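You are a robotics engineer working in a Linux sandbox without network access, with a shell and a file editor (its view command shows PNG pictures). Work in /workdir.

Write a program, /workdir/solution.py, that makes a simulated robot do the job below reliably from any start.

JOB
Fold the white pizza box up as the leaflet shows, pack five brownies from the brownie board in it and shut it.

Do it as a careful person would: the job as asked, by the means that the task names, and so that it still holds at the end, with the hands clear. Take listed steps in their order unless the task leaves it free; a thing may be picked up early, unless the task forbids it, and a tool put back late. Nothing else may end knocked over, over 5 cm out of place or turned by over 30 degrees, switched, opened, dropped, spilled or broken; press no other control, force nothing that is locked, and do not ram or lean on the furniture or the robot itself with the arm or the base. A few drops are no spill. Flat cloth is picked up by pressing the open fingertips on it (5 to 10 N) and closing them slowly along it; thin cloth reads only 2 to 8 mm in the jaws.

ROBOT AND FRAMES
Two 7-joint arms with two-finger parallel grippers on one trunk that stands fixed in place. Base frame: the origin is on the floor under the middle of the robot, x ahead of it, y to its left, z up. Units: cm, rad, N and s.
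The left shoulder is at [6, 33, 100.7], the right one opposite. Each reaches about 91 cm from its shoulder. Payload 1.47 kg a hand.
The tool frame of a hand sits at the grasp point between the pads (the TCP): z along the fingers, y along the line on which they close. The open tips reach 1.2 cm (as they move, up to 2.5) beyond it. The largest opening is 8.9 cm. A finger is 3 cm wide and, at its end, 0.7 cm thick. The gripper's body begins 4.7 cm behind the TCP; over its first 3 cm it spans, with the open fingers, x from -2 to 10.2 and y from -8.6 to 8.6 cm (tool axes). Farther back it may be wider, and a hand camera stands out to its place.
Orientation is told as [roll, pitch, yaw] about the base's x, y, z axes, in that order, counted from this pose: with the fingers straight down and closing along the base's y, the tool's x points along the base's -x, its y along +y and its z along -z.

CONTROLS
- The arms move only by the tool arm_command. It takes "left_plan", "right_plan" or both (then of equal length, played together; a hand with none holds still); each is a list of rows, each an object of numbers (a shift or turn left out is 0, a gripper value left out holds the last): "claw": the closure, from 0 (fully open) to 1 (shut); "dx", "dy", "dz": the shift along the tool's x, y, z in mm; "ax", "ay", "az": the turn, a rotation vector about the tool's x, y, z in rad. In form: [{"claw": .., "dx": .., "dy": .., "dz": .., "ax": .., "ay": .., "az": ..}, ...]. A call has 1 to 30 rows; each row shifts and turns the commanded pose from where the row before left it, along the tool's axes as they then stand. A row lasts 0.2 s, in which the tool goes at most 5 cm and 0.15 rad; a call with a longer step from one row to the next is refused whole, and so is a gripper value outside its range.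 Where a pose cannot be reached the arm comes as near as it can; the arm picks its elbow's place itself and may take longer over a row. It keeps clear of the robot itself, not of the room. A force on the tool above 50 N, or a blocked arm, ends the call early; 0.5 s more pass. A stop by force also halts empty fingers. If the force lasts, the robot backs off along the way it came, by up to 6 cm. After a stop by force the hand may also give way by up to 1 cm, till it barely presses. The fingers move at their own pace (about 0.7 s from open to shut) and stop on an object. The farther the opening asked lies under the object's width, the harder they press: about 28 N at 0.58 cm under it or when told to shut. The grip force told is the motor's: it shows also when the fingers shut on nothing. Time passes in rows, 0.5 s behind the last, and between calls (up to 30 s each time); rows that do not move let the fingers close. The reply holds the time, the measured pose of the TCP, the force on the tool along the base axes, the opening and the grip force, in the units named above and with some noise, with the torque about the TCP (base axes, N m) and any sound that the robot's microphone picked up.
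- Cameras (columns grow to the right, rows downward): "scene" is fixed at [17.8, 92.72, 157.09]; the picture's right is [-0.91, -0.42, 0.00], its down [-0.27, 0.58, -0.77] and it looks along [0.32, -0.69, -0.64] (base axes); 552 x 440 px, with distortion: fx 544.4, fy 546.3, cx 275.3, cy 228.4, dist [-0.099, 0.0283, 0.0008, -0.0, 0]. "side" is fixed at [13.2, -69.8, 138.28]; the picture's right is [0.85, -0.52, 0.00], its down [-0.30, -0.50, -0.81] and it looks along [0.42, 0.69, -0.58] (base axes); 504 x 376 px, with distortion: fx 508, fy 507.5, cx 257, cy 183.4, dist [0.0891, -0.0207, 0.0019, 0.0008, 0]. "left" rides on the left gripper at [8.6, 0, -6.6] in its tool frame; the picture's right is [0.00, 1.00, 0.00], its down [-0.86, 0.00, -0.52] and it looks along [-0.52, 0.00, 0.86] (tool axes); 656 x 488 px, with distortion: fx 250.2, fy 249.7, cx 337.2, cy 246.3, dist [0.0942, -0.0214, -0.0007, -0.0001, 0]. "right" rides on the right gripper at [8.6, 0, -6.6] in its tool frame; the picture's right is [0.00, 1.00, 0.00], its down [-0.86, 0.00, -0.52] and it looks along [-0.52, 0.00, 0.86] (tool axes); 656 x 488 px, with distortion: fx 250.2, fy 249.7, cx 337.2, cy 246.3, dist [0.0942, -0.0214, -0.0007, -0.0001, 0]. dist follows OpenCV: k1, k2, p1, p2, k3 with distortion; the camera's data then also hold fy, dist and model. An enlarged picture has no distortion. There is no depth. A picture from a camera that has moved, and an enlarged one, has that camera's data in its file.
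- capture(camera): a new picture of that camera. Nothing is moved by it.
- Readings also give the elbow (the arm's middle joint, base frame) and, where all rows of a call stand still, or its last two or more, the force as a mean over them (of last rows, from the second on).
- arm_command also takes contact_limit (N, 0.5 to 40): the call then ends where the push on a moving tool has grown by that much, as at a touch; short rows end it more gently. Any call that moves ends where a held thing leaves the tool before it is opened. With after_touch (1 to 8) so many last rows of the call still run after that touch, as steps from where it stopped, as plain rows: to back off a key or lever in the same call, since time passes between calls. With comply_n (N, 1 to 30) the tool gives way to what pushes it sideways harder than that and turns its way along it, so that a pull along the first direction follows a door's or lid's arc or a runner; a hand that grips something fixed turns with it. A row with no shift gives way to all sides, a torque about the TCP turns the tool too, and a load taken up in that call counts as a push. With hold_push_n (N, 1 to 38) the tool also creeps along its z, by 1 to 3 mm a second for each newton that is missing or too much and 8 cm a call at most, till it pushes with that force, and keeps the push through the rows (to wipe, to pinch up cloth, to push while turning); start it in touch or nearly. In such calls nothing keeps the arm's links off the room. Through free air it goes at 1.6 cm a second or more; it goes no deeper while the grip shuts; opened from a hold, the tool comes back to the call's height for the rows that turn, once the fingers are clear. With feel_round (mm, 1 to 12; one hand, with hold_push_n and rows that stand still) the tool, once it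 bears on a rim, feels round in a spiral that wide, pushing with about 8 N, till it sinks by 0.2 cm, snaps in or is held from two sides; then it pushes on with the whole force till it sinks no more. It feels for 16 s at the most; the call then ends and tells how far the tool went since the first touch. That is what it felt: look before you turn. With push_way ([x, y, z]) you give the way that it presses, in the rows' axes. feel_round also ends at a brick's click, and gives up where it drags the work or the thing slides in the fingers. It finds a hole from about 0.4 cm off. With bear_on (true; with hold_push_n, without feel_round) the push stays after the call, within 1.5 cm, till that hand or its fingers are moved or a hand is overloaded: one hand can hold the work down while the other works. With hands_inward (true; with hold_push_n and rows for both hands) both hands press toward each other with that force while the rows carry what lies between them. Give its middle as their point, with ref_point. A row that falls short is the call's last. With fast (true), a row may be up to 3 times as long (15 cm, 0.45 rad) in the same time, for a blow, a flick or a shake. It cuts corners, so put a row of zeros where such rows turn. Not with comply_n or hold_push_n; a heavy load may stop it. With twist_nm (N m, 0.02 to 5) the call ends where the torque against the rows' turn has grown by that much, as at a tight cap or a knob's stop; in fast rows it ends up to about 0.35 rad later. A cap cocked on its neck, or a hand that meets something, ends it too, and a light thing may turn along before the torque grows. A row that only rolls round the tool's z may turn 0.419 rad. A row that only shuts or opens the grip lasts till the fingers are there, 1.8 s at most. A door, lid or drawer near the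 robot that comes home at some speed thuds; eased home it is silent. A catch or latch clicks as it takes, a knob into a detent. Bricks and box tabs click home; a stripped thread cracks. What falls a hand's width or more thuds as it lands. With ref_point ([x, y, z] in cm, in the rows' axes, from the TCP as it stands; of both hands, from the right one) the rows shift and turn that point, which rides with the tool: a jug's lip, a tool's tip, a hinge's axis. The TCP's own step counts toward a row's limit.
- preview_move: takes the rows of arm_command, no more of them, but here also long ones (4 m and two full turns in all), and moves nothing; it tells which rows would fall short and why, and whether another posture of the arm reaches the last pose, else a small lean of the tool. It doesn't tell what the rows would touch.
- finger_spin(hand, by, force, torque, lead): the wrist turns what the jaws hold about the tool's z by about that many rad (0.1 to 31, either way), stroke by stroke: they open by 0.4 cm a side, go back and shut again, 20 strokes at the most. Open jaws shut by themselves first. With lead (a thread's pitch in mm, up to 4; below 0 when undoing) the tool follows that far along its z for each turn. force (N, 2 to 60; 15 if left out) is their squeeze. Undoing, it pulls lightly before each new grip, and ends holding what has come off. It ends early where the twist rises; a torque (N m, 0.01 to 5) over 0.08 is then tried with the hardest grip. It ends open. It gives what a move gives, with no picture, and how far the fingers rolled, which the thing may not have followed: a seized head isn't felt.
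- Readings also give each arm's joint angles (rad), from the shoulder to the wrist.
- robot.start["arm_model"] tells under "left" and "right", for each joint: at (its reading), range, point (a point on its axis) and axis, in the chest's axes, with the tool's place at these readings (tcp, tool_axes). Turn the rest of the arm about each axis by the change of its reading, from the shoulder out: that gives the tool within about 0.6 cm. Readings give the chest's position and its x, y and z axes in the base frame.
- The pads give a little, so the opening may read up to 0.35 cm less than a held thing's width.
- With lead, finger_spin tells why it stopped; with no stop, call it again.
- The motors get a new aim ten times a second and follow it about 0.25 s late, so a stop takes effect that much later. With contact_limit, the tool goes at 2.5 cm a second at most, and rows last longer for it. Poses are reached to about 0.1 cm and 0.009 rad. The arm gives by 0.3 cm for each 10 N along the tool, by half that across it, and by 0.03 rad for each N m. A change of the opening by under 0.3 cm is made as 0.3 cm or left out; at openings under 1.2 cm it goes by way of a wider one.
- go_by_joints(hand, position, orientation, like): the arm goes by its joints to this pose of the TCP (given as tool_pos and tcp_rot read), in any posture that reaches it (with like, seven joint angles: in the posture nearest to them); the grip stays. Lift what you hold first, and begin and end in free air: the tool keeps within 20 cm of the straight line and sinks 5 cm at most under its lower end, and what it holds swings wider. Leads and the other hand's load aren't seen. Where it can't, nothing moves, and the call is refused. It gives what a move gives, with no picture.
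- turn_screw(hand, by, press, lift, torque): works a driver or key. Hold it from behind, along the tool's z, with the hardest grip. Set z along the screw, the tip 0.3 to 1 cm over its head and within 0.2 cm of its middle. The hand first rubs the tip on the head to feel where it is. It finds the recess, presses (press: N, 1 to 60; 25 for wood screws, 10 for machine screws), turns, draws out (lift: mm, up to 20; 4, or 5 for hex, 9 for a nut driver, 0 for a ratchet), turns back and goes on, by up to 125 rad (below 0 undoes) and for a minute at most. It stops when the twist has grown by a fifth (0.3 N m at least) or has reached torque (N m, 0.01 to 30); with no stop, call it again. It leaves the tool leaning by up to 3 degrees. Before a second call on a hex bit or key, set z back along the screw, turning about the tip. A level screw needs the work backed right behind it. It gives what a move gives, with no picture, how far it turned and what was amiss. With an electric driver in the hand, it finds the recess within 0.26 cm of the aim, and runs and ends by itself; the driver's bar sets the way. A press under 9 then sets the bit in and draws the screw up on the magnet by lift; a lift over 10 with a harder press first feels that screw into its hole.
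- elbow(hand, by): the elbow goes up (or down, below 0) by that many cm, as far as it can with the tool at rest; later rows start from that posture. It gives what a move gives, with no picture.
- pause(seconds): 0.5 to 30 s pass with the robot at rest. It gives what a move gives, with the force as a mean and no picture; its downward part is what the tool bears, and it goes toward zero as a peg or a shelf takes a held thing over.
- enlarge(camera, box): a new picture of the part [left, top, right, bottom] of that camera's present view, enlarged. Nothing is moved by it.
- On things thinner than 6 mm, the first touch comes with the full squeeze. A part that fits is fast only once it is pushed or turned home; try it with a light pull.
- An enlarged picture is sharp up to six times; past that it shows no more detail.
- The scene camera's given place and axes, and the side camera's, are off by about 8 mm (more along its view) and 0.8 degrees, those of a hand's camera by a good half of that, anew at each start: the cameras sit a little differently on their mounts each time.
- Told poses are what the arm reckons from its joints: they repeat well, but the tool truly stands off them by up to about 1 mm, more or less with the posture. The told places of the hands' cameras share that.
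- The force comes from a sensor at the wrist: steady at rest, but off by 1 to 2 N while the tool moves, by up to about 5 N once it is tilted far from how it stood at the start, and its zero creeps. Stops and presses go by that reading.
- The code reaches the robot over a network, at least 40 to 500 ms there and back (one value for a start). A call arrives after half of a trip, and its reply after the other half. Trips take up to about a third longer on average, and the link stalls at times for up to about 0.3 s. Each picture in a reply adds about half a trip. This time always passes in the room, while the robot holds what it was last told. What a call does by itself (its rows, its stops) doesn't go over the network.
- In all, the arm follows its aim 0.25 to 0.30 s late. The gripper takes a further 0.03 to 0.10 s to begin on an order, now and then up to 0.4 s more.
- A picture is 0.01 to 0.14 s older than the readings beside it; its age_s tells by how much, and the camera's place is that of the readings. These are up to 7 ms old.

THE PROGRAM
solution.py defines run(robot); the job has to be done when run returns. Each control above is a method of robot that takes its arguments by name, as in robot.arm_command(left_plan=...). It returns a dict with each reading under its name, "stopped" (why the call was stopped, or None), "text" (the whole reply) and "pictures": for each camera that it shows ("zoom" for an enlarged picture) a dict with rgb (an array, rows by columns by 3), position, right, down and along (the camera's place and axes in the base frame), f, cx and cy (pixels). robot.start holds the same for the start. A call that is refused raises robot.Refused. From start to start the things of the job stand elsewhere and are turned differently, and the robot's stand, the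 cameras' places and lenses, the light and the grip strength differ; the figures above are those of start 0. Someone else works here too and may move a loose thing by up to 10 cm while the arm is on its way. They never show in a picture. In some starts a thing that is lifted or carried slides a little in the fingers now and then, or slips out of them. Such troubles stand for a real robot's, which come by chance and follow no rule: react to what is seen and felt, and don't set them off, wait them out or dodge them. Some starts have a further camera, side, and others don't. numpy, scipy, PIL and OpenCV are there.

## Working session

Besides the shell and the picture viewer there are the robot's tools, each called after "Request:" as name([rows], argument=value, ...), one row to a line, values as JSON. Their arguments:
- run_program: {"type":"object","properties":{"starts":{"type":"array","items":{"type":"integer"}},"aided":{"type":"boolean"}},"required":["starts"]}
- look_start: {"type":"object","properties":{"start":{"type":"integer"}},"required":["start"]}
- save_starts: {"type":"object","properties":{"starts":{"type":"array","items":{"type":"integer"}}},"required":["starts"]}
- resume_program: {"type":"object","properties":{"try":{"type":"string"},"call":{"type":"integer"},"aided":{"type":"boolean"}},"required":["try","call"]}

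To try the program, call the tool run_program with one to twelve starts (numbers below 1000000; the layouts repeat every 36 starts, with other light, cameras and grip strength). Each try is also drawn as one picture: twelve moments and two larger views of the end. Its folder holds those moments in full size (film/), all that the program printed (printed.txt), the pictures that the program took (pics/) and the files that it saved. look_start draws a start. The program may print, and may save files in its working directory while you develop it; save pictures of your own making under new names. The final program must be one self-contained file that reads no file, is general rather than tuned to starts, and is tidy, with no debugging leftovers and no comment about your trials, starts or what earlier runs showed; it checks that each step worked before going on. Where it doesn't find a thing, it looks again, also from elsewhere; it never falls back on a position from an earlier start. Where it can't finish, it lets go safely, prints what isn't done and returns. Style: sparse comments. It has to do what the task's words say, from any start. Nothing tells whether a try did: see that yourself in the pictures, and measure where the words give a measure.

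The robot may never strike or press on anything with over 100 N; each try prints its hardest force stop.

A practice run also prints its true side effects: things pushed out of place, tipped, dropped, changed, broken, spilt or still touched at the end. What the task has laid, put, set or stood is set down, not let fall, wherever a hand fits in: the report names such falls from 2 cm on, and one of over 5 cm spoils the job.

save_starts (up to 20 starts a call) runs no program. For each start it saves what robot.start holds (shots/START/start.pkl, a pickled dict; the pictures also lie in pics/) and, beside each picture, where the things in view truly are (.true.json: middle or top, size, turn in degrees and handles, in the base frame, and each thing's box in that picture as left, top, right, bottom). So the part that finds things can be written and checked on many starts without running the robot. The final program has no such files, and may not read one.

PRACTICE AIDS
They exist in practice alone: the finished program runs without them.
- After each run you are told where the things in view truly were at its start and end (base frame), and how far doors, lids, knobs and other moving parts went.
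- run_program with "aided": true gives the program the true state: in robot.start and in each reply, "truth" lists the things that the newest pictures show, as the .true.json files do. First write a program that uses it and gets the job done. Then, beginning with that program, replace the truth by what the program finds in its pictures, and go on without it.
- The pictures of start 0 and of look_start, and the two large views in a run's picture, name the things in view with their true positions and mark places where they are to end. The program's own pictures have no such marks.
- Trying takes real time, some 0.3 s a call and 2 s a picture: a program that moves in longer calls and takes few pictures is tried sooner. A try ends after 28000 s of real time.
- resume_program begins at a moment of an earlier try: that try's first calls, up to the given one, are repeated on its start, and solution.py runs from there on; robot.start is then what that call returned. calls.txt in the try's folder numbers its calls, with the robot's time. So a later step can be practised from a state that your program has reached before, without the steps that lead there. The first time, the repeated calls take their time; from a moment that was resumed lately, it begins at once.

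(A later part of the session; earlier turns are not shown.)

```bash
cd /workdir && sed -n 1,420p src/job.py
```

```text
def arc(out, angle):
    """The ways along and off a panel that is folded up from lying toward out."""
    return out * cos(angle) + UP * sin(angle), UP * cos(angle) - out * sin(angle)


def on_lid(wall, lid, along, off=0.0):
    """A point of the lid in the box's frame, for given folds of the back wall and the lid."""
    way, normal = arc(EY, wall + lid)
    return vec(0, WALL_Y, CARD / 2) + WALL_HIGH * arc(EY, wall)[0] + along * way + off * normal


def distance(frame, points):
    """Half the side of the largest square round a frame's origin that holds none of some points."""
    return np.abs(frame.local(points)[:, :2]).max(1).min()


def half_across(brownie, frame):
    return BROWNIE[0] / 2 * (abs(cos(brownie.yaw - frame.yaw)) + abs(sin(brownie.yaw - frame.yaw)))


def between(start, end, count, reach=1.0):
    return [Frame(start.origin + (end.origin - start.origin) * t, start.yaw + (end.yaw - start.yaw) * t)
            for t in np.linspace(0, reach, count + 1)[1:]]


class Folder:
    """Folds a panel up with the narrow side of one hand's shut fingers."""
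    FRICTION_TOP = 55
    THRUST = 20

    def __init__(self, arms, frame, hand, name, along, yaw):
        self.arms, self.frame, self.hand, self.name, self.yaw = arms, frame, hand, name, yaw
        panel, self.out = PANELS[name], PANELS[name].out
        self.hinge = panel.crease + along * np.abs(np.cross(self.out, UP))
        self.length = ((panel.corners - self.hinge) @ self.out).max()
        self.outside = self.on_panel(0, 0.9)

    def on_panel(self, angle, past_edge=0.0):
        way, normal = arc(self.out, angle)
        return self.hinge + (self.length + past_edge) * way - CARD / 2 * normal

    def finger(self, place, push=(0, 0, 0), lean=0):
        axes = tool(self.yaw, self.out, lean)
        return self.frame.aim(place, axes, 0, push, narrow_side(axes, -self.out))

    def finger_place(self):
        return self.frame.local(self.arms.where(self.hand, self.finger(self.outside).point))

    def felt(self):
        return self.arms.force(self.hand) @ self.frame.axes

    def move(self, aims, **options):
        self.arms.move(**{self.hand: aims}, **options)

    def approach(self):
        self.move([self.finger(self.outside + z * UP) for z in (7.5, 0.7)], trim=True)

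    def press_edge(self):
        """Push on the flat panel's cut edge. Returns the finger's height and the push that gives the wanted thrust."""
        self.move(self.finger(self.outside - 0.35 * UP), step=0.5, rest=1)
        floor = self.finger_place()[2] - 0.05 if self.felt()[2] > 2 else -0.35
        out, edge, push = self.out, self.on_panel(0), self.THRUST
        self.move(self.finger(edge + (floor - 0.1) * UP, -3 * out), step=0.8)
        for _ in range(5):
            self.move(self.finger(edge + floor * UP, -push * out), step=0.8)
            felt = self.felt()
            edge = edge + (self.finger_place() - edge) @ out * out
            if (self.on_panel(0) - edge) @ out > 1.5:
                raise Trouble(f'the edge of the {self.name} was not felt')
            missing = self.THRUST - felt @ out + 0.4 * max(felt[2], 0)
            if abs(missing) < 3 and felt[2] < 5:
                break
            push = np.clip(push + 0.6 * missing, self.THRUST - 4, self.THRUST + 4)
            floor += 0.04 * max(felt[2] - 2, 0)
        self.hinge = self.hinge + edge - self.on_panel(0)
        return floor, push

    def lift_by_friction(self, top):
        """Only friction can start an edge off the table; once bent, it stays high enough to push."""
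        floor, push = self.press_edge()
        for angle in (5, 12, 20, 31):
            way, normal = arc(self.out, angle)
            lift = min(angle / 2, 5.5) * normal
            self.move(self.finger(self.on_panel(angle) + floor * UP, lift - push * way), step=0.25)
            thrust = self.felt() @ way
            if thrust < 5:
                raise Trouble(f'the {self.name} slipped off the finger')
            push = np.clip(push + self.THRUST - thrust, self.THRUST - 6, self.THRUST + 12)
        if top > self.FRICTION_TOP:
            under = (self.on_panel(30) + 1.6 * self.out, self.on_panel(0, 1) + 0.25 * UP)
            self.move([self.finger(place) for place in under], step=0.6)
        else:
            self.move(self.finger(self.on_panel(top) + (floor - 0.2) * UP, -7 * self.out), step=0.6, rest=4)
            self.move([self.finger(self.outside + z * UP) for z in (3, 9)])

    def pushing(self, angle, overhanging):
        out, normal, place = self.out, arc(self.out, angle)[1], self.on_panel(angle)
        if angle >= 90:
            return self.finger(self.on_panel(angle, -1.1), 3.5 * normal)
        if overhanging and angle < 48:
            lean = np.interp(angle, (14, 48), (25, 0))
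            return self.finger(place - 1.6 * arc(out, 90 - lean)[0], 4 * normal - 2 * out, lean)
        place[2] = max(place[2] - 1.1, 0.25)
        return self.finger(place, -np.interp(angle, (12, 24, 48, 90), (7, 7, 5, 3.5)) * out)

    def push_over(self, top, dwell, overhanging):
        """Push a panel that is off the table, or juts past its edge, over to top degrees and hold it there."""
        if overhanging:
            self.move([self.finger(self.outside - 1.5 * UP, lean=25), self.pushing(0, True)])
        angles = [a for a in (14, 24, 36, 48, 60, 75, 90, 106, 122, 138, 152) if a < top - 5] + [top]
        self.move([self.pushing(a, overhanging) for a in angles])
        self.arms.wait(dwell)
        back = [self.on_panel(a, -1.1) for a in (135, 110, 85, 65) if a < top]
        self.move([self.finger(place) for place in back + [self.on_panel(0, 0.8) + z * UP for z in (3.5, 8)]])


class Job:
    FLAT_ROOM = np.vstack([block(np.arange(-14, 21), np.arange(-15, 16), [0]),
                           block(np.arange(-9, 10), np.arange(-24, -15), [0]),
                           block(np.arange(-12, 13, 2), np.arange(16, 37, 2), [0])])
    LID_ROOM = np.vstack([block(np.arange(-14, 20), np.arange(-12, 32), [0]),
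                          block(np.arange(-8, 9), np.arange(32, 43), [0])])

    def __init__(self, robot):
        self.robot, self.arms = robot, Arms(robot)
        self.mounts = {hand: np.zeros(6) for hand in HANDS}
        self.whites = {hand: np.ones(3) for hand in HANDS}
        self.box, self.table, self.views = None, None, []

    def at(self, *args, **options):
        return self.box.frame.aim(*args, **options)

    def bend(self, *names):
        return sum(self.box.angles[name] for name in names)

    # Looking

    def view(self, hand, reading=None):
        reading = reading or self.robot.capture(camera=hand)
        hands = {h: (*self.arms.pose(h), self.arms.width(h)) for h in HANDS}
        view = View(reading['pictures'][hand], hand, hands, self.mounts[hand])
        view.balance(self.whites[hand])
        return view

    def look(self, yaws, creases=()):
        """Stand the hands off and find the box again; creases: (name, lowest, highest) of uncertain folds."""
        for aside in (0, 4, -4):
            aims = {hand: self.at(vec(aside, y, 17) + 3 * axes[:, 0], axes, 0)
                    for hand, y, axes in zip(HANDS, (17, -15), map(tool, yaws))}
            self.arms.move(**{hand: self.arms.nearer(hand, aim) for hand, aim in aims.items()})
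            for hand in HANDS:
                self.arms.straighten(hand)
            self.views = [self.view(hand) for hand in HANDS]
            if self.box.follow(self.views, creases):
                return
        raise GiveUp('the box was lost from sight')

    def survey(self):
        """Find the blank, the table's edge and height, and how the hand cameras sit."""
        views = [self.view(hand, self.robot.start) for hand in HANDS]
        inward = -26 - self.arms.where('right')[1]
        if inward > 4:
            self.arms.move(right=self.arms.here('right', inward * EY)._replace(axes=tool(30)),
                           left=self.arms.here('left', 8 * EY)._replace(axes=tool(30)))
        for aside in (0, 8, -6, 0):
            above = Frame((48, 8 + aside, USUAL_TABLE))
            for yaw, height in ((90, 23), (180, 19)):
                self.arms.move(left=above.aim((0, 16, height), tool(yaw), 0),
                               right=above.aim((0, -16, height), tool(yaw), 0))
                views += [self.view(hand) for hand in HANDS]
            self.box = Box(Frame((56, 3, USUAL_TABLE)))
            self.box.search(views[-4:], 22, 60)
            if self.calibrate(views, True):
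                height = self.feel_height()
                before = Frame((*self.box.frame.origin[:2], height), self.box.frame.yaw)
                self.look((180, 180))
                if apart(self.box.frame, before) < 2:
                    self.box.frame = before
                    self.calibrate(views, False)
                    self.table = TableTop(views, self.box)
                    return
            views = []
        raise GiveUp('the flat box was not found')

    def calibrate(self, views, height):
        for mount in self.mounts.values():
            mount[:] = 0
        self.box.fit(views, height=height, mounts=list(self.mounts.values()))
        for hand in HANDS:
            whites = [white for view in views if view.name == hand and (white := self.box.white(view)) is not None]
            if whites:
                self.whites[hand] = np.median(whites, 0)
        for view in views:
            view.balance(self.whites[view.name])
        return all(seen > 0.5 * total - 8 for seen, total in (self.box.agreement([view]) for view in views))

    def feel_height(self):
        axes = tool(180)
        hand, y = ('right', -4) if self.arms.stretch('right', self.at((0, -4, 9), axes)) < 0.96 else ('left', 4)
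        self.arms.move(trim=True, **{hand: [self.at((0, y, 9), axes, 0), self.at((0, y, 2), axes)]})
        if not self.arms.move(step=0.3, touch=3, **{hand: self.at((0, y, -1.5), axes)}):
            raise GiveUp('the table was not felt')
        self.arms.move(rest=2, **{hand: self.arms.here(hand)._replace(push=-7 * UP)})
        height = self.arms.where(hand)[2] + 0.01 * self.arms.force(hand)[2] - CARD
        self.rise(hand)
        return height

    # Small moves

    def rise(self, *hands, height=10):
        self.arms.ease_off()
        ups = {hand: max(height - self.box.frame.local(self.arms.where(hand))[2], 0.5) for hand in hands}
        self.arms.move(**{hand: [self.arms.nearer(hand, self.arms.here(hand, z * UP), 0.99) for z in (0.5, up)]
                          for hand, up in ups.items()})

    def let_go(self):
        """Open what pinches and draw both hands straight up."""
        self.arms.ease_off()
        widths = {hand: self.arms.width(hand) for hand in HANDS}
        self.arms.move(rest=2, **{hand: self.arms.here(hand, width=width + 1.5 if 0.15 < width < 7 else width)
                                  for hand, width in widths.items()})
        self.rise(*HANDS, height=14)

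    def achieve(self, what, done, act, yaws, creases=(), tries=4):
        """Act and look till it is done."""
        for _ in range(tries):
            if done():
                return
            try:
                act()
            except Trouble as trouble:
                print(f'{what}: {trouble}')
                self.let_go()
            self.look(yaws, creases)
        if not done():
            raise GiveUp(f'could not {what}')

    def hold_down(self, hand, spot, axes, push):
        """Press shut fingertips on the card."""
        place = vec(*spot, CARD + 0.6 * (abs(axes[2, 0]) * PAD + abs(axes[2, 1]) * 0.55))
        self.arms.move(trim=True, **{hand: [self.at(place + 9 * UP, axes, 0), self.at(place + UP, axes)]})
        self.arms.bear_on(hand, self.at(place, axes, push=push))

    def pinch_front(self):
        """The right hand takes the finished front wall."""
        place, axes = FRONT_GRIP, tool(180)
        self.arms.move(right=[self.at(place + 7 * UP, axes, 3.5), self.at(place, axes)], trim=True)
        self.arms.move(right=self.at(place, axes, 0), rest=3)
        if not 0.5 < self.arms.width('right') < 1.6:
            raise Trouble('the front wall is not in the fingers')

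    def unpinch(self, hand):
        self.arms.move(rest=2, **{hand: self.arms.here(hand, width=3.5)})
        self.rise(hand)

    def side_grip(self, side, angle, width=None, up=0):
        axes = turn(side * EY, 90 - angle) @ tool(90, EY, 35)
        return self.at(vec(side * SIDE_X, 5.5, CARD / 2 + up) + 2.8 * arc(side * EX, angle)[0], axes, width)

    def pinch_side(self, side, angle):
        rest = self.box.angles[f'{SIDE_NAME[side]} side']
        self.arms.move(left=[self.side_grip(side, rest, 4, up=8), self.side_grip(side, rest)], trim=True)
        self.arms.move(left=self.side_grip(side, angle, 0), rest=3)
        if not 0.12 < self.arms.width('left') < 0.8:
            raise Trouble('the side is not in the fingers')

    # Placing the blank

    def crowding(self, places, needed, liked_y, farthest):
        """How badly places suit the box. The table's edge must not lie right under an edge to be lifted."""
        inset = self.table.inset(places)
        overlap = np.maximum(1.5 - self.table.room(places[:, None] + Frame((0, 0, 0), self.table.yaw).world(needed)), 0)
        astray = np.maximum(7.5 - inset, 0) + np.maximum(np.minimum(inset - 10.5, 17 - inset), 0)
        reach = np.linalg.norm((places - self.arms.shoulder['right'])[:, :2], axis=1)
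        strain = np.maximum(places[:, 0] - 55.8, 0) + np.maximum(reach - farthest, 0)
        return (0.1 * overlap.sum(1) + 4 * astray + 2 * strain + 0.2 * np.maximum(10 - inset, 0)
                + 0.03 * (places[:, 0] - 50) ** 2 + 0.01 * (places[:, 1] - liked_y) ** 2)

    def settle(self, needed, liked_y, farthest, shift):
        places = block(np.arange(36, 62, 0.5), np.arange(-6, 20), [self.box.frame.origin[2]])
        costs = self.crowding(places, needed, liked_y, farthest)
        goal = Frame(places[costs.argmin()], self.table.yaw)

        def placed():
            frame = self.box.frame
            cost = self.crowding(frame.origin[None], needed, liked_y, farthest)[0]
            return abs(frame.yaw - goal.yaw) < 4 and apart(frame, goal) < 4 and cost < costs.min() + 2

        self.achieve('move the box to a free place', placed, lambda: shift(goal), (180, 180))

    def hold_board(self):
        """Press the open right fingertips on the board, in gaps between the brownies and away from the blank."""
        brownies = self.loose(len(SLOTS))
        if len(brownies) < len(SLOTS):
            raise Trouble('the brownies are not all in sight')
        middle, tip = np.mean([b.origin for b in brownies], 0), (0, 0, tip_reach(FULL_OPEN))
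        outline = cv2.convexHull(np.float32([b.origin[:2] for b in brownies]))
        lean = self.least_lean(Frame(middle + 3 * EX))
        pads = block((-PAD, 0, PAD), (-4.8, 4.8), [0])
        shafts = np.vstack([pads, pads - 2 * sin(lean) * EX])

        def room(frame, things):
            return min((distance(b, frame.world(shafts)) - 2 for b in things), default=9)

        def merit(frame):
            inside = min(cv2.pointPolygonTest(outline, tuple(p[:2]), True) for p in frame.world(pads))
            return min(inside + 2, room(frame, brownies), 1.2) + 0.1 * apart(frame, self.box.frame)

        places = middle + block(*[np.arange(-4, 4.1, 0.5)] * 2, [0])
        frames = sorted((Frame(place, yaw) for place in places for yaw in range(-90, 90, 10)), key=merit, reverse=True)
        frame = next((f for f in frames if self.arms.stretch('right', self.over(f, lean, 6)) < 0.975), frames[0])
        axes = tool(180, -EX, lean)
        self.arms.move(right=[frame.aim(z * UP, axes, FULL_OPEN, point=tip) for z in (9, 3.2)], trim=True)
        if room(frame, brownies + find_brownies([self.view('right')], frame.origin, 10)) < 0.3:
            raise Trouble('there is no room for the fingers on the board')
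        touched = self.arms.move(right=frame.aim(-UP, axes, point=tip), step=0.3, touch=3)
        if not touched or frame.local(self.arms.where('right', tip))[2] > 1 + PAD * sin(lean):
            raise Trouble('the board was not felt')
        self.arms.bear_on('right', self.arms.here('right')._replace(push=-8 * UP))

    def slide_blank(self, goal):
        """Drag the blank with a fingertip of each hand; if the board lies on it, one hand keeps that in place."""
        axes, start = tool(180), self.box.frame
        ahead = start.world(block(np.arange(-12, 12, 0.5), (-22.2, -21.7), [0]))
        if covered(self.views, ahead[self.table.inset(ahead) > 1.5]) > 0.08:
            self.hold_board()
            options, press = {'left': block((0, -3, -6), [8], [CARD])}, 25
        else:
            options, press = {'left': block((-2, -5, -8), np.arange(31, 15, -2), [CARD]),
                              'right': block((-2, -5, -8), np.arange(-9, -1), [CARD])}, 15
        spots = {h: min(row, key=lambda s: max(self.arms.stretch(h, self.at(s + 8 * UP, axes)), 0.96))
                 for h, row in options.items()}
        self.arms.move(trim=True, **{h: [self.at(s + z * UP, axes, 0) for z in (8, 0.8)] for h, s in spots.items()})
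        self.arms.move(step=0.5, **{h: self.at(s, axes, push=-press * UP) for h, s in spots.items()})
        count = int(max(np.linalg.norm(goal.world(s) - start.world(s)) for s in spots.values()) / 2) + 1
        path = between(start, goal, count, 1.17)
        self.arms.move(step=2.5, **{h: [f.aim(s, axes, push=-press * UP) for f in path] for h, s in spots.items()})
        self.box.frame = goal
        self.rise(*HANDS)

    def slide_box(self, goal):
        self.pinch_front()
        self.arms.move(right=[f.aim(FRONT_GRIP + 0.05 * UP, tool(180)) for f in between(self.box.frame, goal, 5)])
        self.box.frame = goal
        self.unpinch('right')

    # Folding

    def fold_up(self, hand, name, along, yaw, top, dwell, spot, holding):
        """Fold a panel up to top degrees while the other hand holds a spot down."""
        folder, out = Folder(self.arms, self.box.frame, hand, name, along, yaw), PANELS[name].out
        overhanging = self.table.inset(self.box.frame.world(folder.on_panel(0))) < -1.6
        flat = self.box.angles[name] < 8 and not overhanging
        self.hold_down(HANDS[hand == 'left'], spot, holding, 9 * out - 33 * UP if flat else 2 * out - 22 * UP)
        folder.approach()
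        if flat:
            folder.lift_by_friction(top)
        if not flat or top > folder.FRICTION_TOP:
            folder.push_over(top, dwell, overhanging)
        self.box.angles[name] = 0.6 * (top - 8)

    def fold_side(self, side):
        name = f'{SIDE_NAME[side]} side'

        def act():
            holding = tool(180, -EY, 35)
            self.arms.move(left=self.at((side * 13, 8, 13), tool(0)), right=self.at((-5 * side, -7, 11), holding))
            self.fold_up('left', name, 1.5 if side > 0 else 0, 0, 145, 4, (-5 * side, -1), holding)
            self.box.angles[name] = 79
            self.rise('right')

        self.achieve(f'fold the {name} up', lambda: self.box.angles[name] > 71, act, (20, 180), [(name, 0, 93)])

    def fold_ear(self, hand, side, end, yaw, upright, top):
        """Sweep shut fingers round an ear's crease."""
        axes, (way, inward) = tool(yaw), arc(side * EX, upright)
        hinge = vec(side * SIDE_X, end * EAR_Y, CARD / 2) + 3.6 * way

        def behind(angle, gap=0, up=0):
            along, off = end * EY * cos(angle) + inward * sin(angle), inward * cos(angle) - end * EY * sin(angle)
            gap += CARD / 2 + PAD * abs(off @ axes[:, 0]) + 1.1 * abs(off @ axes[:, 1])
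            return self.at((*(hinge + 3.6 * along - gap * off)[:2], 3 + up), axes, 0)

        self.arms.move(trim=True, **{hand: [behind(0, 1, 7), behind(0, 1)]})
        self.arms.move(step=2, **{hand: [behind(a) for a in np.linspace(0, top, 11)]})
        self.arms.wait(4)
        self.arms.move(**{hand: [behind(top - 25), behind(top - 50), behind(80), behind(80, up=7)]})

    def fold_front_ear(self, side):
        name = f'{SIDE_NAME[side]} front ear'

        def act():
            self.pinch_side(side, 85)
            self.fold_ear('right', side, -1, 90, 85, 152 if self.box.angles[name] < 45 else 160)
            self.box.angles[name] = 88
            self.unpinch('left')

        self.achieve(f'fold the {name} in', lambda: self.box.angles[name] > 76, act, (20, 90), [(name, 0, 114)])

    def bend_inner_wall(self):
        """Raise the front's free edge a little, so that open fingers can get at it."""
        def act():
            self.arms.move(left=self.at((0, -6, 12), tool(0, EY, 30)), right=self.at((0, -23, 12), tool(90)))
            self.fold_up('right', 'inner wall', 0, 90, 47, 0.5, (0, -12.6), tool(0, EY, 30))
            self.box.angles.update({'wall top': 1, 'inner wall': 12})
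            self.rise('left')

        self.achieve('raise the edge of the front', lambda: self.bend('wall top', 'inner wall') > 6, act,
                     (20, 90), [('inner wall', 0, 45)])

    def straddle(self, y, z, outside, lead=0):
        """Open right hand: one fingertip at y, z to push the front, the other outside the near side to right it."""
        tilt = np.degrees(np.arcsin(np.clip((z - 3.4) / FULL_OPEN, 0, 1)))
        axes = turn(UP, -np.degrees(np.arcsin(lead / FULL_OPEN / cos(tilt)))) @ tool(90, -EX, tilt)
        pin, reach = axes @ (0, -4.6, 1.2), max((axes @ (x, FULL_OPEN / 2, 1.2))[0] for x in (-1.4, 1.4))
        return self.at((-outside - reach, y - pin[1], z - pin[2]), axes, FULL_OPEN, point=(0, 0, 0))

    def roll_front(self):
```

```bash
cd /workdir && sed -n 420,820p src/job.py
```

```text
    def roll_front(self):
        """Front wall up and inner wall over, with both sides held upright so that it passes between them."""
        self.pinch_side(1, 80)
        self.arms.move(right=[self.straddle(-23, 9, 11.3)._replace(axes=self.box.frame.axes @ tool(90)),
                              self.straddle(-22.8, 1.2, 11.3)], trim=True)
        self.arms.move(right=self.straddle(-22.8, 0.3, 11.3), step=0.5)
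        rising = ((-21.55, 0.3, 0), (-21.15, 0.9, 0), (-20.5, 2.6, 0), (-19.3, 4.6, 0.5), (-17.5, 6.5, 1.5),
                  (-15.35, 7.9, 2.2), (-13.05, 8.5, 2.8), (-10.65, 8.6, 3))
        self.arms.move(right=[self.straddle(y, z, 11.3, lead) for y, z, lead in rising], step=1.5)
        self.arms.move(right=self.straddle(-10.7, 7.6, 9.3, 3), left=self.side_grip(1, 89), step=1)
        # Pushed close above the wall's top, the lower of the two creases there gives first.
        for y, z, lead, push in ((-9.95, 7.3, 3, (0, 8, -3)), (-9.3, 6.75, 3, (0, 8, -5)), (-8.8, 6.0, 2.5, (0, 5, -7)),
                                 (-6.2, 5.9, 1, (0, 2, -3)), (-5.7, 4.8, 0, (0, 0, -7)), (-5.9, 4.1, 0, (0, 0, -7))):
            aim = self.straddle(y, z, 9.3, lead)
            self.arms.move(right=aim._replace(push=self.box.frame.axes @ push), step=0.8)
            if np.linalg.norm(self.arms.force('right')) > 25:
                raise Trouble('the inner wall is caught')

        def swung(angle, x=-3.5):
            axes = tool(90 + angle)
            nearest = min((axes @ (side, -y, 1.2))[1] for side in (-PAD, PAD) for y in (4.45, 5.1))
            return self.at((x - (axes @ (0, -4.7, 1.2))[0], -7.3 - nearest, 5.0), axes, point=(0, 0, 0))

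        def closing(width, x, y, z, asked=None, push=0):
            return self.at((x, y, z), tool(180), width if asked is None else asked, -push * EY,
                           (0, -width / 2, tip_reach(width)))

        self.arms.move(right=[swung(a) for a in range(0, 91, 15)] + [swung(90, -0.8)], step=2)
        for args in ((5, -0.6, -7.2, 3.4), (3.2, 0.3, -7.1, 2.3), (3, 1, -7, 0.6)):
            self.arms.move(right=closing(*args), rest=2)
        for push in (0, 4, 8, 12, 12, 16, 16):
            width = max(self.arms.width('right') - 0.8, 0.95)
            self.arms.move(right=closing(width, 1.2, -9.8 + width, 0.65, 0, push), rest=5)
            if self.arms.width('right') < 1.15:
                break
        else:
            raise Trouble('the inner wall does not come up to the front wall')
        self.arms.move(right=closing(0.95, 1.2, -8.85, 0.65, 0))
        self.unpinch('left')

    def press_tabs(self):
        """The left hand presses on the wall's top, beside the right one that pinches it, till the tabs click."""
        axes, x = tool(270, vec(-0.5, 1, 0), 35), -6.8
        self.arms.move(left=[self.at((-4, 6, 13), tool(200), 0), self.at((x, -3, 10), axes)])
        self.arms.move(left=self.at((x, -9.4, 7.2), axes), step=1, trim=True)
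        for force in (8, 16, 23, 29, 34, 38, 41, 44):
            self.arms.move(left=self.at((x, -9.4, 5.65), axes, push=-force * UP), step=0.6, rest=1)
            if self.arms.clicked:
                break
        self.arms.move(left=[self.at((x, -9.2, 6.5), axes), self.at((x, -3, 11), axes)])
        self.unpinch('right')

    def lock_front(self):
        def act():
            if self.box.angles['front wall'] > 75:
                self.pinch_front()
            else:
                self.roll_front()
            self.box.angles.update({name: 90 for name in CREASES if re.search('side|front', name)})
            self.box.angles.update({'wall top': 80, 'inner wall': 100})
            self.press_tabs()

        self.arms.clicked = False
        self.achieve('lock the front wall', lambda: self.arms.clicked and self.box.angles['front wall'] > 84, act,
                     (180, 180), [('front wall', 0, 96)], tries=3)

    def fold_back_ears(self):
        names = {side: f'{word} back ear' for side, word in SIDE_NAME.items()}

        def act():
            self.pinch_front()
            for side, name in names.items():
                if self.box.angles[name] < 84:
                    self.fold_ear('left', side, 1, 270, 90, 158 if self.box.angles[name] < 45 else 166)
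                    self.box.angles[name] = 92
            self.unpinch('right')

        self.achieve('fold the back ears in', lambda: all(self.box.angles[name] >= 84 for name in names.values()), act,
                     (180, 180), [(name, 0, 120) for name in names.values()])

    def fold_on_lid(self, name, along, yaw, top, dwell):
        axes, out = tool(180, -EY, 32), PANELS[name].out
        self.arms.move(left=self.at((13 * out[0], 30, 14), tool(yaw)), right=self.at((-3 * out[0], 14, 12), axes))
        self.fold_up('left', name, along, yaw, top, dwell, (-3 * out[0], 22), axes)
        self.rise('right')
        self.arms.move(left=self.at((8 * out[0], 30, 15), tool(yaw)), right=self.at((0, 0, 15), tool(180)))

    def fold_flap(self):
        """The flap is creased only lightly: its spring against the front wall keeps the lid shut."""
        self.achieve('fold the flap up', lambda: self.box.angles['flap'] > 36,
                     lambda: self.fold_on_lid('flap', 0, 270, 92, 0.5), (180, 180), [('flap', 0, 75)])

    def fold_wing(self, side):
        name = f'{SIDE_NAME[side]} wing'
        self.achieve(f'fold the {name} up', lambda: self.box.angles[name] > 87,
                     lambda: self.fold_on_lid(name, 25.5, 0, 162, 5), (20, 180), [(name, 0, 111)])

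    def raise_back(self):
        flap = self.box.angles['flap'] + 5

        def by_flap(angle, width=None, off=0):
            place = on_lid(angle, 0, FLAP_Y - LID_Y) + (2.2 + off) * arc(EY, angle + flap)[0]
            return self.at(place, turn(EX, angle + flap - 90) @ tool(180), width)

        def act():
            self.pinch_front()
            rest = self.box.angles['back wall']
            self.arms.move(left=[self.at((0, 34, 16), tool(180)), by_flap(rest, 3, 7), by_flap(rest)])
            self.arms.move(left=by_flap(rest, 0), rest=3)
            self.arms.move(left=[by_flap(a) for a in np.linspace(rest, 65, 8)[1:]], step=3.5)
            self.arms.wait(2)
            self.arms.move(left=[by_flap(a) for a in (52, 39, 26)], step=3.5)
            self.arms.move(left=by_flap(26, 3.5), rest=3)
            self.arms.move(left=by_flap(24, off=6))
            self.box.angles.update({'back wall': 18, 'lid': -1})
            self.unpinch('right')

        self.achieve('raise the back wall', lambda: self.box.angles['back wall'] > 9, act, (180, 180),
                     [('back wall', 0, 45)])

    # Packing

    def look_down(self, x, y):
        """The right camera's view of a place; the wrist stays well out and tilts to it."""
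        lean, below = np.clip(1.5 * (x - 60), -16, 24), Frame((56, y, self.box.frame.origin[2]))
        self.arms.move(right=below.aim((27 * sin(lean), 0, 20), tool(180, -EX, lean), 0))
        self.arms.straighten('right')
        return self.view('right')

    def in_box(self, brownie, margin=0):
        return np.abs(self.box.frame.local(brownie.origin)[:2]).max() < SIDE_X - 1.5 + margin

    def on_table(self, brownie):
        return self.table.inset(brownie.origin) > 1.5 and not self.in_box(brownie, 2)

    def packed(self, expected):
        """The brownies that lie in the box."""
        views = []
        for spot in ((3, -2, 0), (-3, 4, 0), (8, -7, 0)):
            views.append(self.look_down(*self.box.frame.world(spot)[:2]))
            if len(views) == 1 and not self.box.follow(views):
                self.look((180, 180))
                continue
            found = [b for b in find_brownies(views, self.box.frame.origin + CARD * UP, 11) if self.in_box(b)]
            if len(found) >= expected:
                break
        return found

    def loose(self, wanted, empty=()):
        """The brownies that lie outside the box; empty: places where a close look showed none."""
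        origin, views = self.box.frame.origin, []
        edge = origin[0] - self.table.inset(origin)
        for ahead, y in ((30, -28), (14, -28), (20, -12), (40, -22), (20, -37), (8, -20), (20, 2)):
            views.append(self.look_down(edge + ahead, y))
            found = [b for b in find_brownies(views, vec(edge + 25, -22, origin[2] + BOARD), 38)
                     if self.on_table(b) and all(apart(b, place) > 2 for place in empty)]
            if len(found) >= wanted:
                break
        return found

    def free_slot(self, packed):
        """A place in the box with room for a brownie and the fingers."""
        for slot in [*SLOTS, *block((6.2, -6.2, 4, -4, 2, -2, 0), (5, -4, 0.5), [0])[:, :2]]:
            place = Frame(self.box.frame.world((*slot, CARD)), self.box.frame.yaw)
            if all((np.abs(place.local(b.origin)[:2]) - half_across(b, place) > (2.2, 3.4)).any() for b in packed):
                return place
        raise GiveUp('there is no room for another brownie')

    @staticmethod
    def over(frame, lean, height, width=None):
        """Fingers square to a frame and leant about their closing line, their lowest corners at a height."""
        return frame.aim((0.3 * sin(lean), 0, height + PAD * sin(lean)), tool(180, -EX, lean), width)

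    def least_lean(self, frame):
        leans = (lean for lean in range(0, 50, 4) if self.arms.stretch('right', self.over(frame, lean, 6)) < 0.965)
        return next(leans, 50)

    def finger_room(self, frame, lean, others):
        """How far fingers that are open round a brownie stay from the other ones and from the box."""
        def fingers(*ys):
            return frame.world(block((-PAD - 1.5 * sin(lean), 0, PAD), ys, [0]))

        knuckle = 5.9 - self.box.frame.local(frame.origin)[2]
        return min(distance(self.box.frame, fingers(-knuckle, knuckle)) - 10, 9,
                   *[distance(b, fingers(-4.2, -3, 3, 4.2)) - 2 for b in others])

    def grasp(self, brownie, others):
        """The frame and the lean with which to take a brownie: crosswise if only that leaves the fingers room."""
        frames = [Frame(brownie.origin, (brownie.yaw + 45) % 90 - 45 + quarter) for quarter in (0, 90, -90)]
        grasps = [(frame, self.least_lean(frame)) for frame in frames]
        roomy = [(frame, lean) for frame, lean in grasps if lean < 45 and self.finger_room(frame, lean, others) > 0.2]
        # From over the box, the camera would not see past its wall.
        return min(roomy, key=lambda grasp: self.in_box(Frame(grasp[0].world(8.6 * EX)), 2), default=grasps[0])

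    def look_closely(self, brownie):
        """The loose brownies that the right camera shows from close above one, the nearest first."""
        near = find_brownies([self.view('right')], vec(*brownie.origin[:2], self.box.frame.origin[2]), 14, (BOARD, 0))
        return sorted(filter(self.on_table, near), key=lambda b: apart(b, brownie))

    def nudge(self, frame, lean, goal):
        """Slide a brownie with a light touch on its top."""
        self.arms.move(right=[self.over(frame, lean, 9, 0), self.over(frame, lean, 2.7)], trim=True)
        self.arms.move(right=self.over(frame, lean, 1.4), step=0.15, touch=2.5)
        press = self.arms.here('right')._replace(push=-3.5 * UP)
        self.arms.move(right=[press, press._replace(place=press.place + goal.origin - frame.origin)], step=0.4)
        self.rise('right')

    def make_room(self, frame, lean, others):
        """Slide a brownie to where the fingers get round it; returns that place."""
        for shift in sorted(block(np.arange(-4.5, 1.1, 0.5), np.arange(-3, 3.1, 0.5), [0]), key=np.linalg.norm):
            goal = Frame(frame.world(shift), frame.yaw)
            clear = all(apart(goal, b) > min(apart(frame, b), 5.5) for b in others)
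            if clear and self.finger_room(goal, lean, others) > 0.6:
                self.nudge(frame, lean, goal)
                return goal
        raise Trouble('the brownie is hemmed in')

    def clear_walls(self, packed):
        """Slide a brownie that lies in the way of the lid's wings or flap inward. True if there was one."""
        box = self.box.frame
        for brownie in packed:
            half, (x, y, z) = half_across(brownie, box), box.local(brownie.origin)
            inward = vec(np.clip(x, half - 7.8, 7.8 - half), max(y, half - 6.6), z)
            if np.linalg.norm(inward - (x, y, z)) > 0.5:
                self.nudge(Frame(brownie.origin, box.yaw), 0, Frame(box.world(inward), box.yaw))
                return True
        return False

    def holds_brownie(self):
        """The squeeze is hardly above the reading's noise, so a low reading is taken again."""
        readings = [self.arms.grip('right')]
        while readings[0] < 1 and len(readings) < 4:
            self.arms.wait(0.5)
            readings.append(self.arms.grip('right'))
        return np.mean(readings) > 0.55

    def close_round(self, frame, lean):
        """Lower the fingers and grip gently; returns the grasp's frame, or None if they land on more than the board."""
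        if self.arms.move(right=[self.over(frame, lean, z) for z in (2.3, 0.35)], step=0.4, touch=4):
            height = self.arms.where('right', (0, 0, tip_reach(6)))[2] - PAD * sin(lean)
            if height > self.box.frame.origin[2] + BOARD + 0.15:
                return None
            frame = Frame((*frame.origin[:2], height - 0.15), frame.yaw)
        self.arms.move(right=self.over(frame, lean, 0.35, 3.55), rest=4)
        return frame

    def take(self, brownie, others):
        """Come down with two close looks and grip. Returns the frame and the lean of the grasp."""
        for _ in range(5):
            frame, lean = self.grasp(brownie, others)
            self.arms.move(right=self.over(frame, lean, 11, 6))
            for height, slack in ((6, 2), (2.7, 0.7)):
                self.arms.move(right=self.over(frame, lean, height), trim=True)
                near = self.look_closely(brownie)
                if not near:
                    return None
                brownie, others = near[0], near[1:] + [b for b in others if all(apart(b, seen) > 3 for seen in near)]
                if apart(brownie, frame) > slack:
                    break
                frame = Frame(brownie.origin, frame.yaw + (brownie.yaw - frame.yaw + 45) % 90 - 45)
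                if self.finger_room(frame, lean, others) < 0:
                    if self.finger_room(*self.grasp(brownie, others), others) < 0.2:
                        brownie = self.make_room(frame, lean, others)
                    break
            else:
                if grasp := self.close_round(frame, lean):
                    return grasp, lean
                others += [Frame(frame.world(side * 5 * EY), frame.yaw) for side in (-1, 1)]
            self.rise('right')
        raise Trouble('the fingers do not get round the brownie')

    def carry(self, source, lean, target):
        clear = WALL_HIGH + 1.4
        gate = Frame(self.box.frame.world((self.box.frame.local(target.origin)[0], -12.5, CARD)), target.yaw)
        for aim in (self.over(source, lean, 1.5), self.over(source, lean, clear + target.origin[2] - source.origin[2]),
                    self.over(gate, lean, clear), self.over(target, lean, clear), self.over(target, lean, 2.6)):
            self.arms.move(right=aim, step=3)
            if not self.holds_brownie():
                raise Trouble('the brownie is not in the fingers')
        self.arms.move(right=self.over(target, lean, 0.4), step=0.5, touch=4)
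        if target.local(self.arms.where('right'))[2] > 1.5 + PAD * sin(lean):
            back = ((target, clear), (source, clear), (source, 0.4))
            self.arms.move(right=[self.over(frame, lean, height) for frame, height in back], step=3)
            raise Trouble('something is in the way of the brownie')
        self.arms.move(right=self.arms.here('right', width=4.9), rest=2)
        self.arms.move(right=self.over(target, lean, 9))

    def pack(self):
        """The farthest brownie goes first and to the far side, where the hand has room to lean."""
        carried, empty = 0, []
        for _ in range(14):
            packed = self.packed(carried)
            if self.clear_walls(packed):
                packed = self.packed(carried)
            missing = max(len(SLOTS) - len(packed), 0)
            loose = self.loose(missing, empty) if missing else []
            if not loose:
                if len(packed) >= len(SLOTS):
                    return
                if not empty:
                    break
                empty.clear()
                continue
            (*others, brownie), slot = sorted(loose, key=lambda b: b.origin[0]), self.free_slot(packed)
            try:
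                if grasp := self.take(brownie, others):
                    self.carry(*grasp, slot)
                    carried += 1
                else:
                    empty.append(brownie)
                    self.rise('right')
            except Trouble as trouble:
                print(f'pack a brownie: {trouble}')
                self.let_go()
        raise GiveUp('could not pack five brownies')

    # Shutting

    def shut_lid(self):
        def right(y, z, lean, press=0):
            axes = tool(90, -EY, lean)
            return self.at((0, y, z), axes, 6, -press * UP, narrow_side(axes, EY, 6))

        def left(place, lean=19, press=0):
            axes = tool(270, EY, lean)
            return self.at(place, axes, 0, -press * UP, narrow_side(axes, -EY))

        def under_edge(wall, lean):
            return left(on_lid(wall, 0, FLAP_Y - LID_Y, -CARD / 2) - 3 * vec(0, sin(lean), cos(lean)), lean)

        def outside(lid, along, press=0, wall=90):
            return left(on_lid(wall, lid, along, -CARD / 2), press=press)

        move = self.arms.move
        wall, lid = self.box.angles['back wall'], self.box.angles['lid']
        backstop = [right(-13, 12, 10), right(-11.5, 8, 30), right(-10.6, 3, 30), right(-9.85, 3, 30)]
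        if wall + lid < 70:
            _, y, z = on_lid(wall, lid, FLAP_Y - LID_Y)
            low = max(z - 3.5, 0.5)
            move(right=backstop, left=[left((0, 38, 18), 10), left((0, 39, low + 7), 35),
                                       left((0, 37, low + 2), 35), left((0, y + 0.5, low), 35)])
            rising = ((12, 35), (25, 35), (35, 30), (45, 25), (55, 20), (65, 19), (70, 19))
            move(left=[under_edge(angle, lean) for angle, lean in rising if angle > wall + lid], step=3)
            move(left=[outside(0, 15, wall=75), outside(0, 14, wall=89), outside(15, 14), outside(25, 14)], step=3)
        else:
            behind = on_lid(wall, lid, 14, -3)
            move(right=backstop, left=[left((0, max(behind[1], 10) + 4, 22)), left(behind)])
        move(left=[outside(angle, 14) for angle in (35, 45, 55, 65) if angle > lid] + [outside(71, 14)], step=2)
        move(left=[outside(71, t) for t in (10, 6, 4)] + [outside(71, 2.6, 4), outside(71, 2, 15)], step=1.5)
        move(right=[right(-12.8, 4, 25), right(-12.6, 7.4, 10)], step=2)
        move(right=[right(y, z, 10) for y, z in ((-11, 7.3), (-10.2, 6.6), (-9.3, 6.1), (-8.4, 5.9))], step=0.5)
        move(right=right(-8.4, 5.65, 10, 8), rest=2)
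        move(left=[outside(71, 3, 3), outside(71, 12)], step=2)
        for angle in (74, 77, 80, 83):
            move(left=outside(angle, 12))
        move(right=[right(-8.6, 6.2, 10), right(-12, 9, 15), right(-15, 13, 10)])
        move(left=[outside(88, 12), outside(90, 12, 8)], step=0.5)
        self.arms.wait(4)
        self.box.angles.update({'back wall': 90, 'lid': 90, 'flap': 88, 'near wing': 90, 'far wing': 90})
        self.rise('left', height=12)

    def shut(self):
        self.achieve('shut the lid', lambda: self.bend('back wall', 'lid') > 175, self.shut_lid,
                     (180, 180), [('back wall', 0, 93), ('lid', 0, 96)], tries=2)

    def steps(self):
        return [('find the flat box', self.survey),
                ('lay it out', lambda: self.settle(self.FLAT_ROOM, 10, 68, self.slide_blank)),
                ('near side up', lambda: self.fold_side(-1)),
                ('far side up', lambda: self.fold_side(1)),
                ('near front ear in', lambda: self.fold_front_ear(-1)),
                ('far front ear in', lambda: self.fold_front_ear(1)),
                ('edge of the front up', self.bend_inner_wall),
                ('front wall up and locked', self.lock_front),
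                ('make room for the lid', lambda: self.settle(self.LID_ROOM, 1, 62, self.slide_box)),
                ('back ears in', self.fold_back_ears),
                ('flap up', self.fold_flap),
                ('near wing up', lambda: self.fold_wing(-1)),
                ('far wing up', lambda: self.fold_wing(1)),
                ('back wall up', self.raise_back),
                ('pack five brownies', self.pack),
                ('shut the lid', self.shut)]


def run(robot):
    job = Job(robot)
    steps = job.steps()
    for index, (_, step) in enumerate(steps):
        try:
            step()
        except (GiveUp, Trouble, robot.Refused) as reason:
            print(f'Stopped: {reason}. Not done:', ', '.join(name for name, _ in steps[index:]))
            try:
                job.let_go()
            except (Trouble, robot.Refused):
                print('The hands could not be drawn clear.')
            return
    print('The box is folded, holds five brownies and is shut.')
```

```bash
cd /workdir && cat M S T B; cat src/dbg.py | head -130; ./M; python3 -m pyflakes solution.py 2>/dev/null | head
```

```text
#!/usr/bin/env python3
# ./M [final] [cheat=0/1/2] [last=N] [from=RUN:STEP]   builds solution.py
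import sys,pickle,glob,os,time,zlib,base64
os.chdir('/workdir'); o=dict(a.split('=') for a in sys.argv[1:] if '=' in a)
src=''.join(open(f'src/{x}.py').read() for x in ('geo','eyes','table','cake','arms','job'))
if 'final' not in sys.argv:
    res=None
    if 'from' in o:
        r,i=o['from'].split(':'); d=glob.glob(f'runs/{r}*')[0]; f=open(d+'/state.pkl','rb')
        while True:
            st=pickle.load(f)
            if st['index']==int(i): break
        res=base64.b64encode(zlib.compress(pickle.dumps(st))); print('resume',os.path.basename(d),'call',st['n'])
    src+=f"\nRESUME={res!r}\nCHEAT={o.get('cheat',0)}\nLAST={o.get('last',99)}\n"+open('src/dbg.py').read()
    if os.path.exists('src/patch.py'): src+=open('src/patch.py').read()
compile(src,'s','exec'); open('solution.py','w').write(src); print(time.ctime())
#!/bin/bash
# ./S [run] [pattern]: summary of a run's logs
cd /workdir; r=${1:-$(ls runs | tail -1 | cut -c1-3)}
for d in runs/$r*; do echo "#### $d"; grep -E "${2:-^== end|LOOK|PRINT|MOVED|CHEAT|Error|BROWN}" $d/log.txt | cut -c1-${3:-210}; done
#!/bin/bash
# ./T run start step: the log of one step
awk -v s="$3" '/^== /{p=($2==s)} p' /workdir/runs/$1_start$2/log.txt | cut -c1-${4:-190}
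#!/usr/bin/env python3
# ./B run start: how the brownies truly lay during packing
import pickle,sys
f=open(f'/workdir/runs/{sys.argv[1]}_start{sys.argv[2]}/views.pkl','rb'); last=set()
while True:
    try: r=pickle.load(f)
    except EOFError: break
    if r[0]=='view' and 'pack' in r[8]:
        B={(tuple(t['centre']),t['yaw'],t.get('tilt')) for t in r[7] or [] if t['name']=='brownie'}
        if B-last: print(r[1],*sorted(B-last)); last|=B


# ---------------------------------------------------------------- development wrapper
import pickle, zlib, base64, sys, traceback, time as _time
np.set_printoptions(suppress=True, linewidth=200)
class D: n = 0; job = None; truth = {}; t0 = _time.time(); views = 0; step = ''; quiet = False
def log(*a):
    with open('log.txt', 'a') as f: _print(*a, file=f)
_print = print
def print(*a):
    log('PRINT', *a); _print(*a)
def short(name): return ''.join(w[0] for w in name.split()) if ' ' in name else name
def ours(name): return name.replace('white pizza box ', '').replace('left ', 'near ').replace('right ', 'far ').replace('lid wing', 'wing').replace('lid flap', 'flap')
def true_angles(T): return {ours(t['name']): t['now'] for t in T or [] if 'now' in t}
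def abbr(n): return {'far wing': 'fW', 'near wing': 'nW', 'front wall': 'fw'}.get(n, short(n))
def fmt(A): return ' '.join(f'{abbr(k)}={v:.0f}' for k, v in sorted(A.items()) if abs(v) > .5)
class Counted:
    def __init__(s, robot): s.r = robot; s.start = robot.start; s.Refused = robot.Refused
    def __getattr__(s, k):
        f = getattr(s.r, k)
        def g(**kw):
            out = f(**kw); D.n += 1; D.last = out
            for t in out.get('truth') or []:
                if t['name'] == 'white pizza box':
                    o = D.truth.get('box'); D.truth['box'] = t
                    if o and np.linalg.norm(np.subtract(o['centre'], t['centre'])) > 1.5: log('   BOX MOVED', o['centre'], o['yaw'], '->', t['centre'], t['yaw'])
            return out
        return g
_play = Arms.play
def play(s, legs, *a):
    why, done = _play(s, legs, *a); r = s.reading
    F = D.job.box.frame if D.job.box else Frame((0, 0, 74)); A = true_angles(r.get('truth'))
    ch = {k: v for k, v in A.items() if abs(v - D.truth.get(k, 0)) >= 2}; D.truth.update(ch)
    el = ''
    for h in HANDS:
        if np.linalg.norm(np.subtract(r[h + '_elbow'], D.truth.get(h, (0, 0, 0)))) > 6: D.truth[h] = r[h + '_elbow']; el += f' E{h[0]}' + str(np.round(r[h + '_elbow']).astype(int).tolist() + np.round(r[h + '_joint angles'][:3], 1).tolist()).replace(' ', '')
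    f = lambda h: ' '.join(f'{v:.0f}' for v in F.axes.T @ s.force(h) + 0)
    log(f"[{D.n}] {r['time']:.0f}", *[f"{h[0]}({' '.join(f'{v:.2f}' for v in F.local(s.where(h)))}) F({f(h)}) w{s.width(h):.2f}" + (f" g{r[h+'_grip_force']:.1f}" if s.width(h) > .1 and r[h+'_grip_force'] > .4 else '') for h in HANDS if h in legs[0]],
        *[f"|{h[0]} F({f(h)})" for h in HANDS if h not in legs[0] and np.linalg.norm(s.force(h)) > 4], ' '.join(f'{abbr(k)}={v:.0f}' for k, v in sorted(ch.items())), (r['stopped'] or '')[:90] + el,
        *[l[:200] for l in r['text'].split('\n') if not (l.startswith(('time:', 'chest ', 'left_', 'right_', 'stopped in', 'stops so far', 'hardest press')) or 'joints allow' in l)])
    return why, done
Arms.play = play
for _n in ('bear_on', 'ease_off', 'straighten'):
    def _w(s, *a, _f=getattr(Arms, _n), _n=_n):
        n = D.n; _f(s, *a); _n += f' give {np.linalg.norm(s.give(*a)[:3]):.2f}' if len(a) > 1 else ' ' + a[0] + str(np.round(s.reading[a[0] + '_joint angles'], 1)) if a else ''; F = D.job.box.frame if D.job.box else Frame((0, 0, 74)); r = s.reading
        if D.n > n: log(f"[{D.n}] {r['time']:.0f}", _n, *[f"{h[0]}({' '.join(f'{v:.2f}' for v in F.local(s.where(h)))}) F({' '.join(f'{v:.0f}' for v in F.axes.T @ s.force(h))}) w{s.width(h):.2f}" for h in HANDS],
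            *[l[:300] for l in r['text'].split('\n') if not (l.startswith(('time:', 'chest ', 'left_', 'right_', 'stops so far')) or 'joints allow' in l)])
    setattr(Arms, _n, _w)
_init = View.__init__
def vinit(s, picture, name, hands, mount):
    _init(s, picture, name, hands, mount); D.views += 1; s.id = f'{D.n:03d}{name[0]}'
    p = {k: v for k, v in picture.items() if k != 'rgb'}
    cv2.imwrite(f'snap_{s.id}.png', np.ascontiguousarray(np.asarray(picture['rgb'])[:, :, ::-1]))
    s.truth = getattr(D, 'last', D.job.robot.start).get('truth')
    with open('views.pkl', 'ab') as f: pickle.dump(('view', s.id, p, name, hands, mount.copy(), D.job.whites[name], s.truth, D.step), f)
View.__init__ = vinit
_follow = Box.follow
def follow(s, views, creases=()):
    before = (s.frame.origin, s.frame.yaw, dict(s.angles)); t0 = _time.process_time()
    ok = _follow(s, views, creases); seen, total = s.agreement(views)
    T = [t for v in views for t in v.truth or []]; A = true_angles(T); b = [t for t in T if t['name'] == 'white pizza box']
    with open('views.pkl', 'ab') as f: pickle.dump(('follow', [v.id for v in views], before, creases, D.step), f)
    log(f'  LOOK {ok} {seen:.0f}/{total} {_time.process_time()-t0:.1f}s at', s.frame.origin.round(2), round(s.frame.yaw, 1), 'true', b and (b[0]['centre'], b[0]['yaw']),
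        ' '.join(f'{abbr(k)}={v:.0f}' + (f'!{A[k]:.0f}' if k in A and abs(A[k] - v) > 3 else '') for k, v in sorted(s.angles.items()) if abs(v) > .5 or abs(A.get(k, 0)) > 3))
    if CHEAT and b:
        bad = np.linalg.norm(s.frame.origin[:2] - b[0]['centre'][:2]) > .3 or abs(s.frame.yaw - b[0]['yaw']) > 1.5
        if bad: s.frame = Frame((*b[0]['centre'][:2], s.frame.origin[2]), b[0]['yaw']); log('  CHEAT frame')
        for k, v in A.items():
            if abs(v - s.angles[k]) > 4: s.angles[k] = v
        return True
    return ok
Box.follow = follow
_cov = covered
def covered(views, points):
    c = _cov(views, points); log('  COVERED', round(c, 3)); return c
_find = find_brownies
def find_brownies(views, *a):
    t0 = _time.process_time(); out = _find(views, *a)
    T = {tuple(t['centre']): t for v in views[-1:] for t in v.truth or [] if t['name'] == 'brownie'}
    def err(b):
        if not T: return ' '.join(f'{x:.1f}' for x in (*b.origin, b.yaw))
        c = min(T, key=lambda c: np.linalg.norm(b.origin - c)); return ' '.join(f'{x:.1f}' for x in (*(b.origin + (0, 0, .9) - c), (b.yaw - T[c]['yaw'] + 45) % 90 - 45))
    log(f'  BROWNIES {len(out)} of {len(T)} {_time.process_time()-t0:.1f}s', ' | '.join(err(b) for b in out))
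    return out
def save_state(job, index):
    a = job.arms
    st = dict(n=D.n, index=index, mounts=job.mounts, whites=job.whites, arms={k: v for k, v in a.__dict__.items() if k not in ('robot', 'reading')},
              box=job.box and (job.box.frame.origin, job.box.frame.yaw, job.box.angles), table=job.table and (job.table.point, job.table.yaw, job.table.room_grid.astype(np.float16)),
              rest={k: v for k, v in job.__dict__.items() if k not in ('robot', 'arms', 'mounts', 'whites', 'box', 'table', 'views')})
    with open('state.pkl', 'ab') as f: pickle.dump(st, f)
def load_state(job, st):
    D.n = st['n']; job.mounts, job.whites = st['mounts'], st['whites']; job.arms.__dict__.update(st['arms']); job.__dict__.update(st['rest'])
    job.box = Box(Frame(*st['box'][:2])); job.box.angles = st['box'][2]
    job.table = TableTop.__new__(TableTop); job.table.point, job.table.yaw, g = st['table']; job.table.room_grid = g.astype(float)
_jinit, _steps = Job.__init__, Job.steps
ST = RESUME and pickle.loads(zlib.decompress(base64.b64decode(RESUME)))
def jinit(s, robot):
    D.job = s
    if ST:
        robot.start.setdefault('arm_model', ST['arms']['model']); robot.start.setdefault('chest position', [0, 0, 100.7])
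    _jinit(s, Counted(robot))
    if ST: load_state(s, ST)
def steps(s):
    def wrap(i, name, step):
        def go():
            if i > LAST: raise SystemExit
            D.step = name; save_state(s, i); log(f'== {i} {name} call {D.n} robot {s.arms.reading["time"]:.0f}s real {_time.time()-D.t0:.0f}s'); step()
        return go
    return [(n, wrap(i, n, f)) for i, (n, f) in enumerate(_steps(s)) if i >= (ST['index'] if ST else 0)]
Job.__init__, Job.steps = jinit, steps
_run = run
def run(robot):
    try: _run(robot)
    except SystemExit: pass
    except Exception: log('PRINT CRASH', traceback.format_exc())
    log(f'== end call {D.n} robot {D.job.arms.reading["time"]:.0f}s real {_time.time()-D.t0:.0f}s')
Tue Dec 29 10:56:18 2026
```

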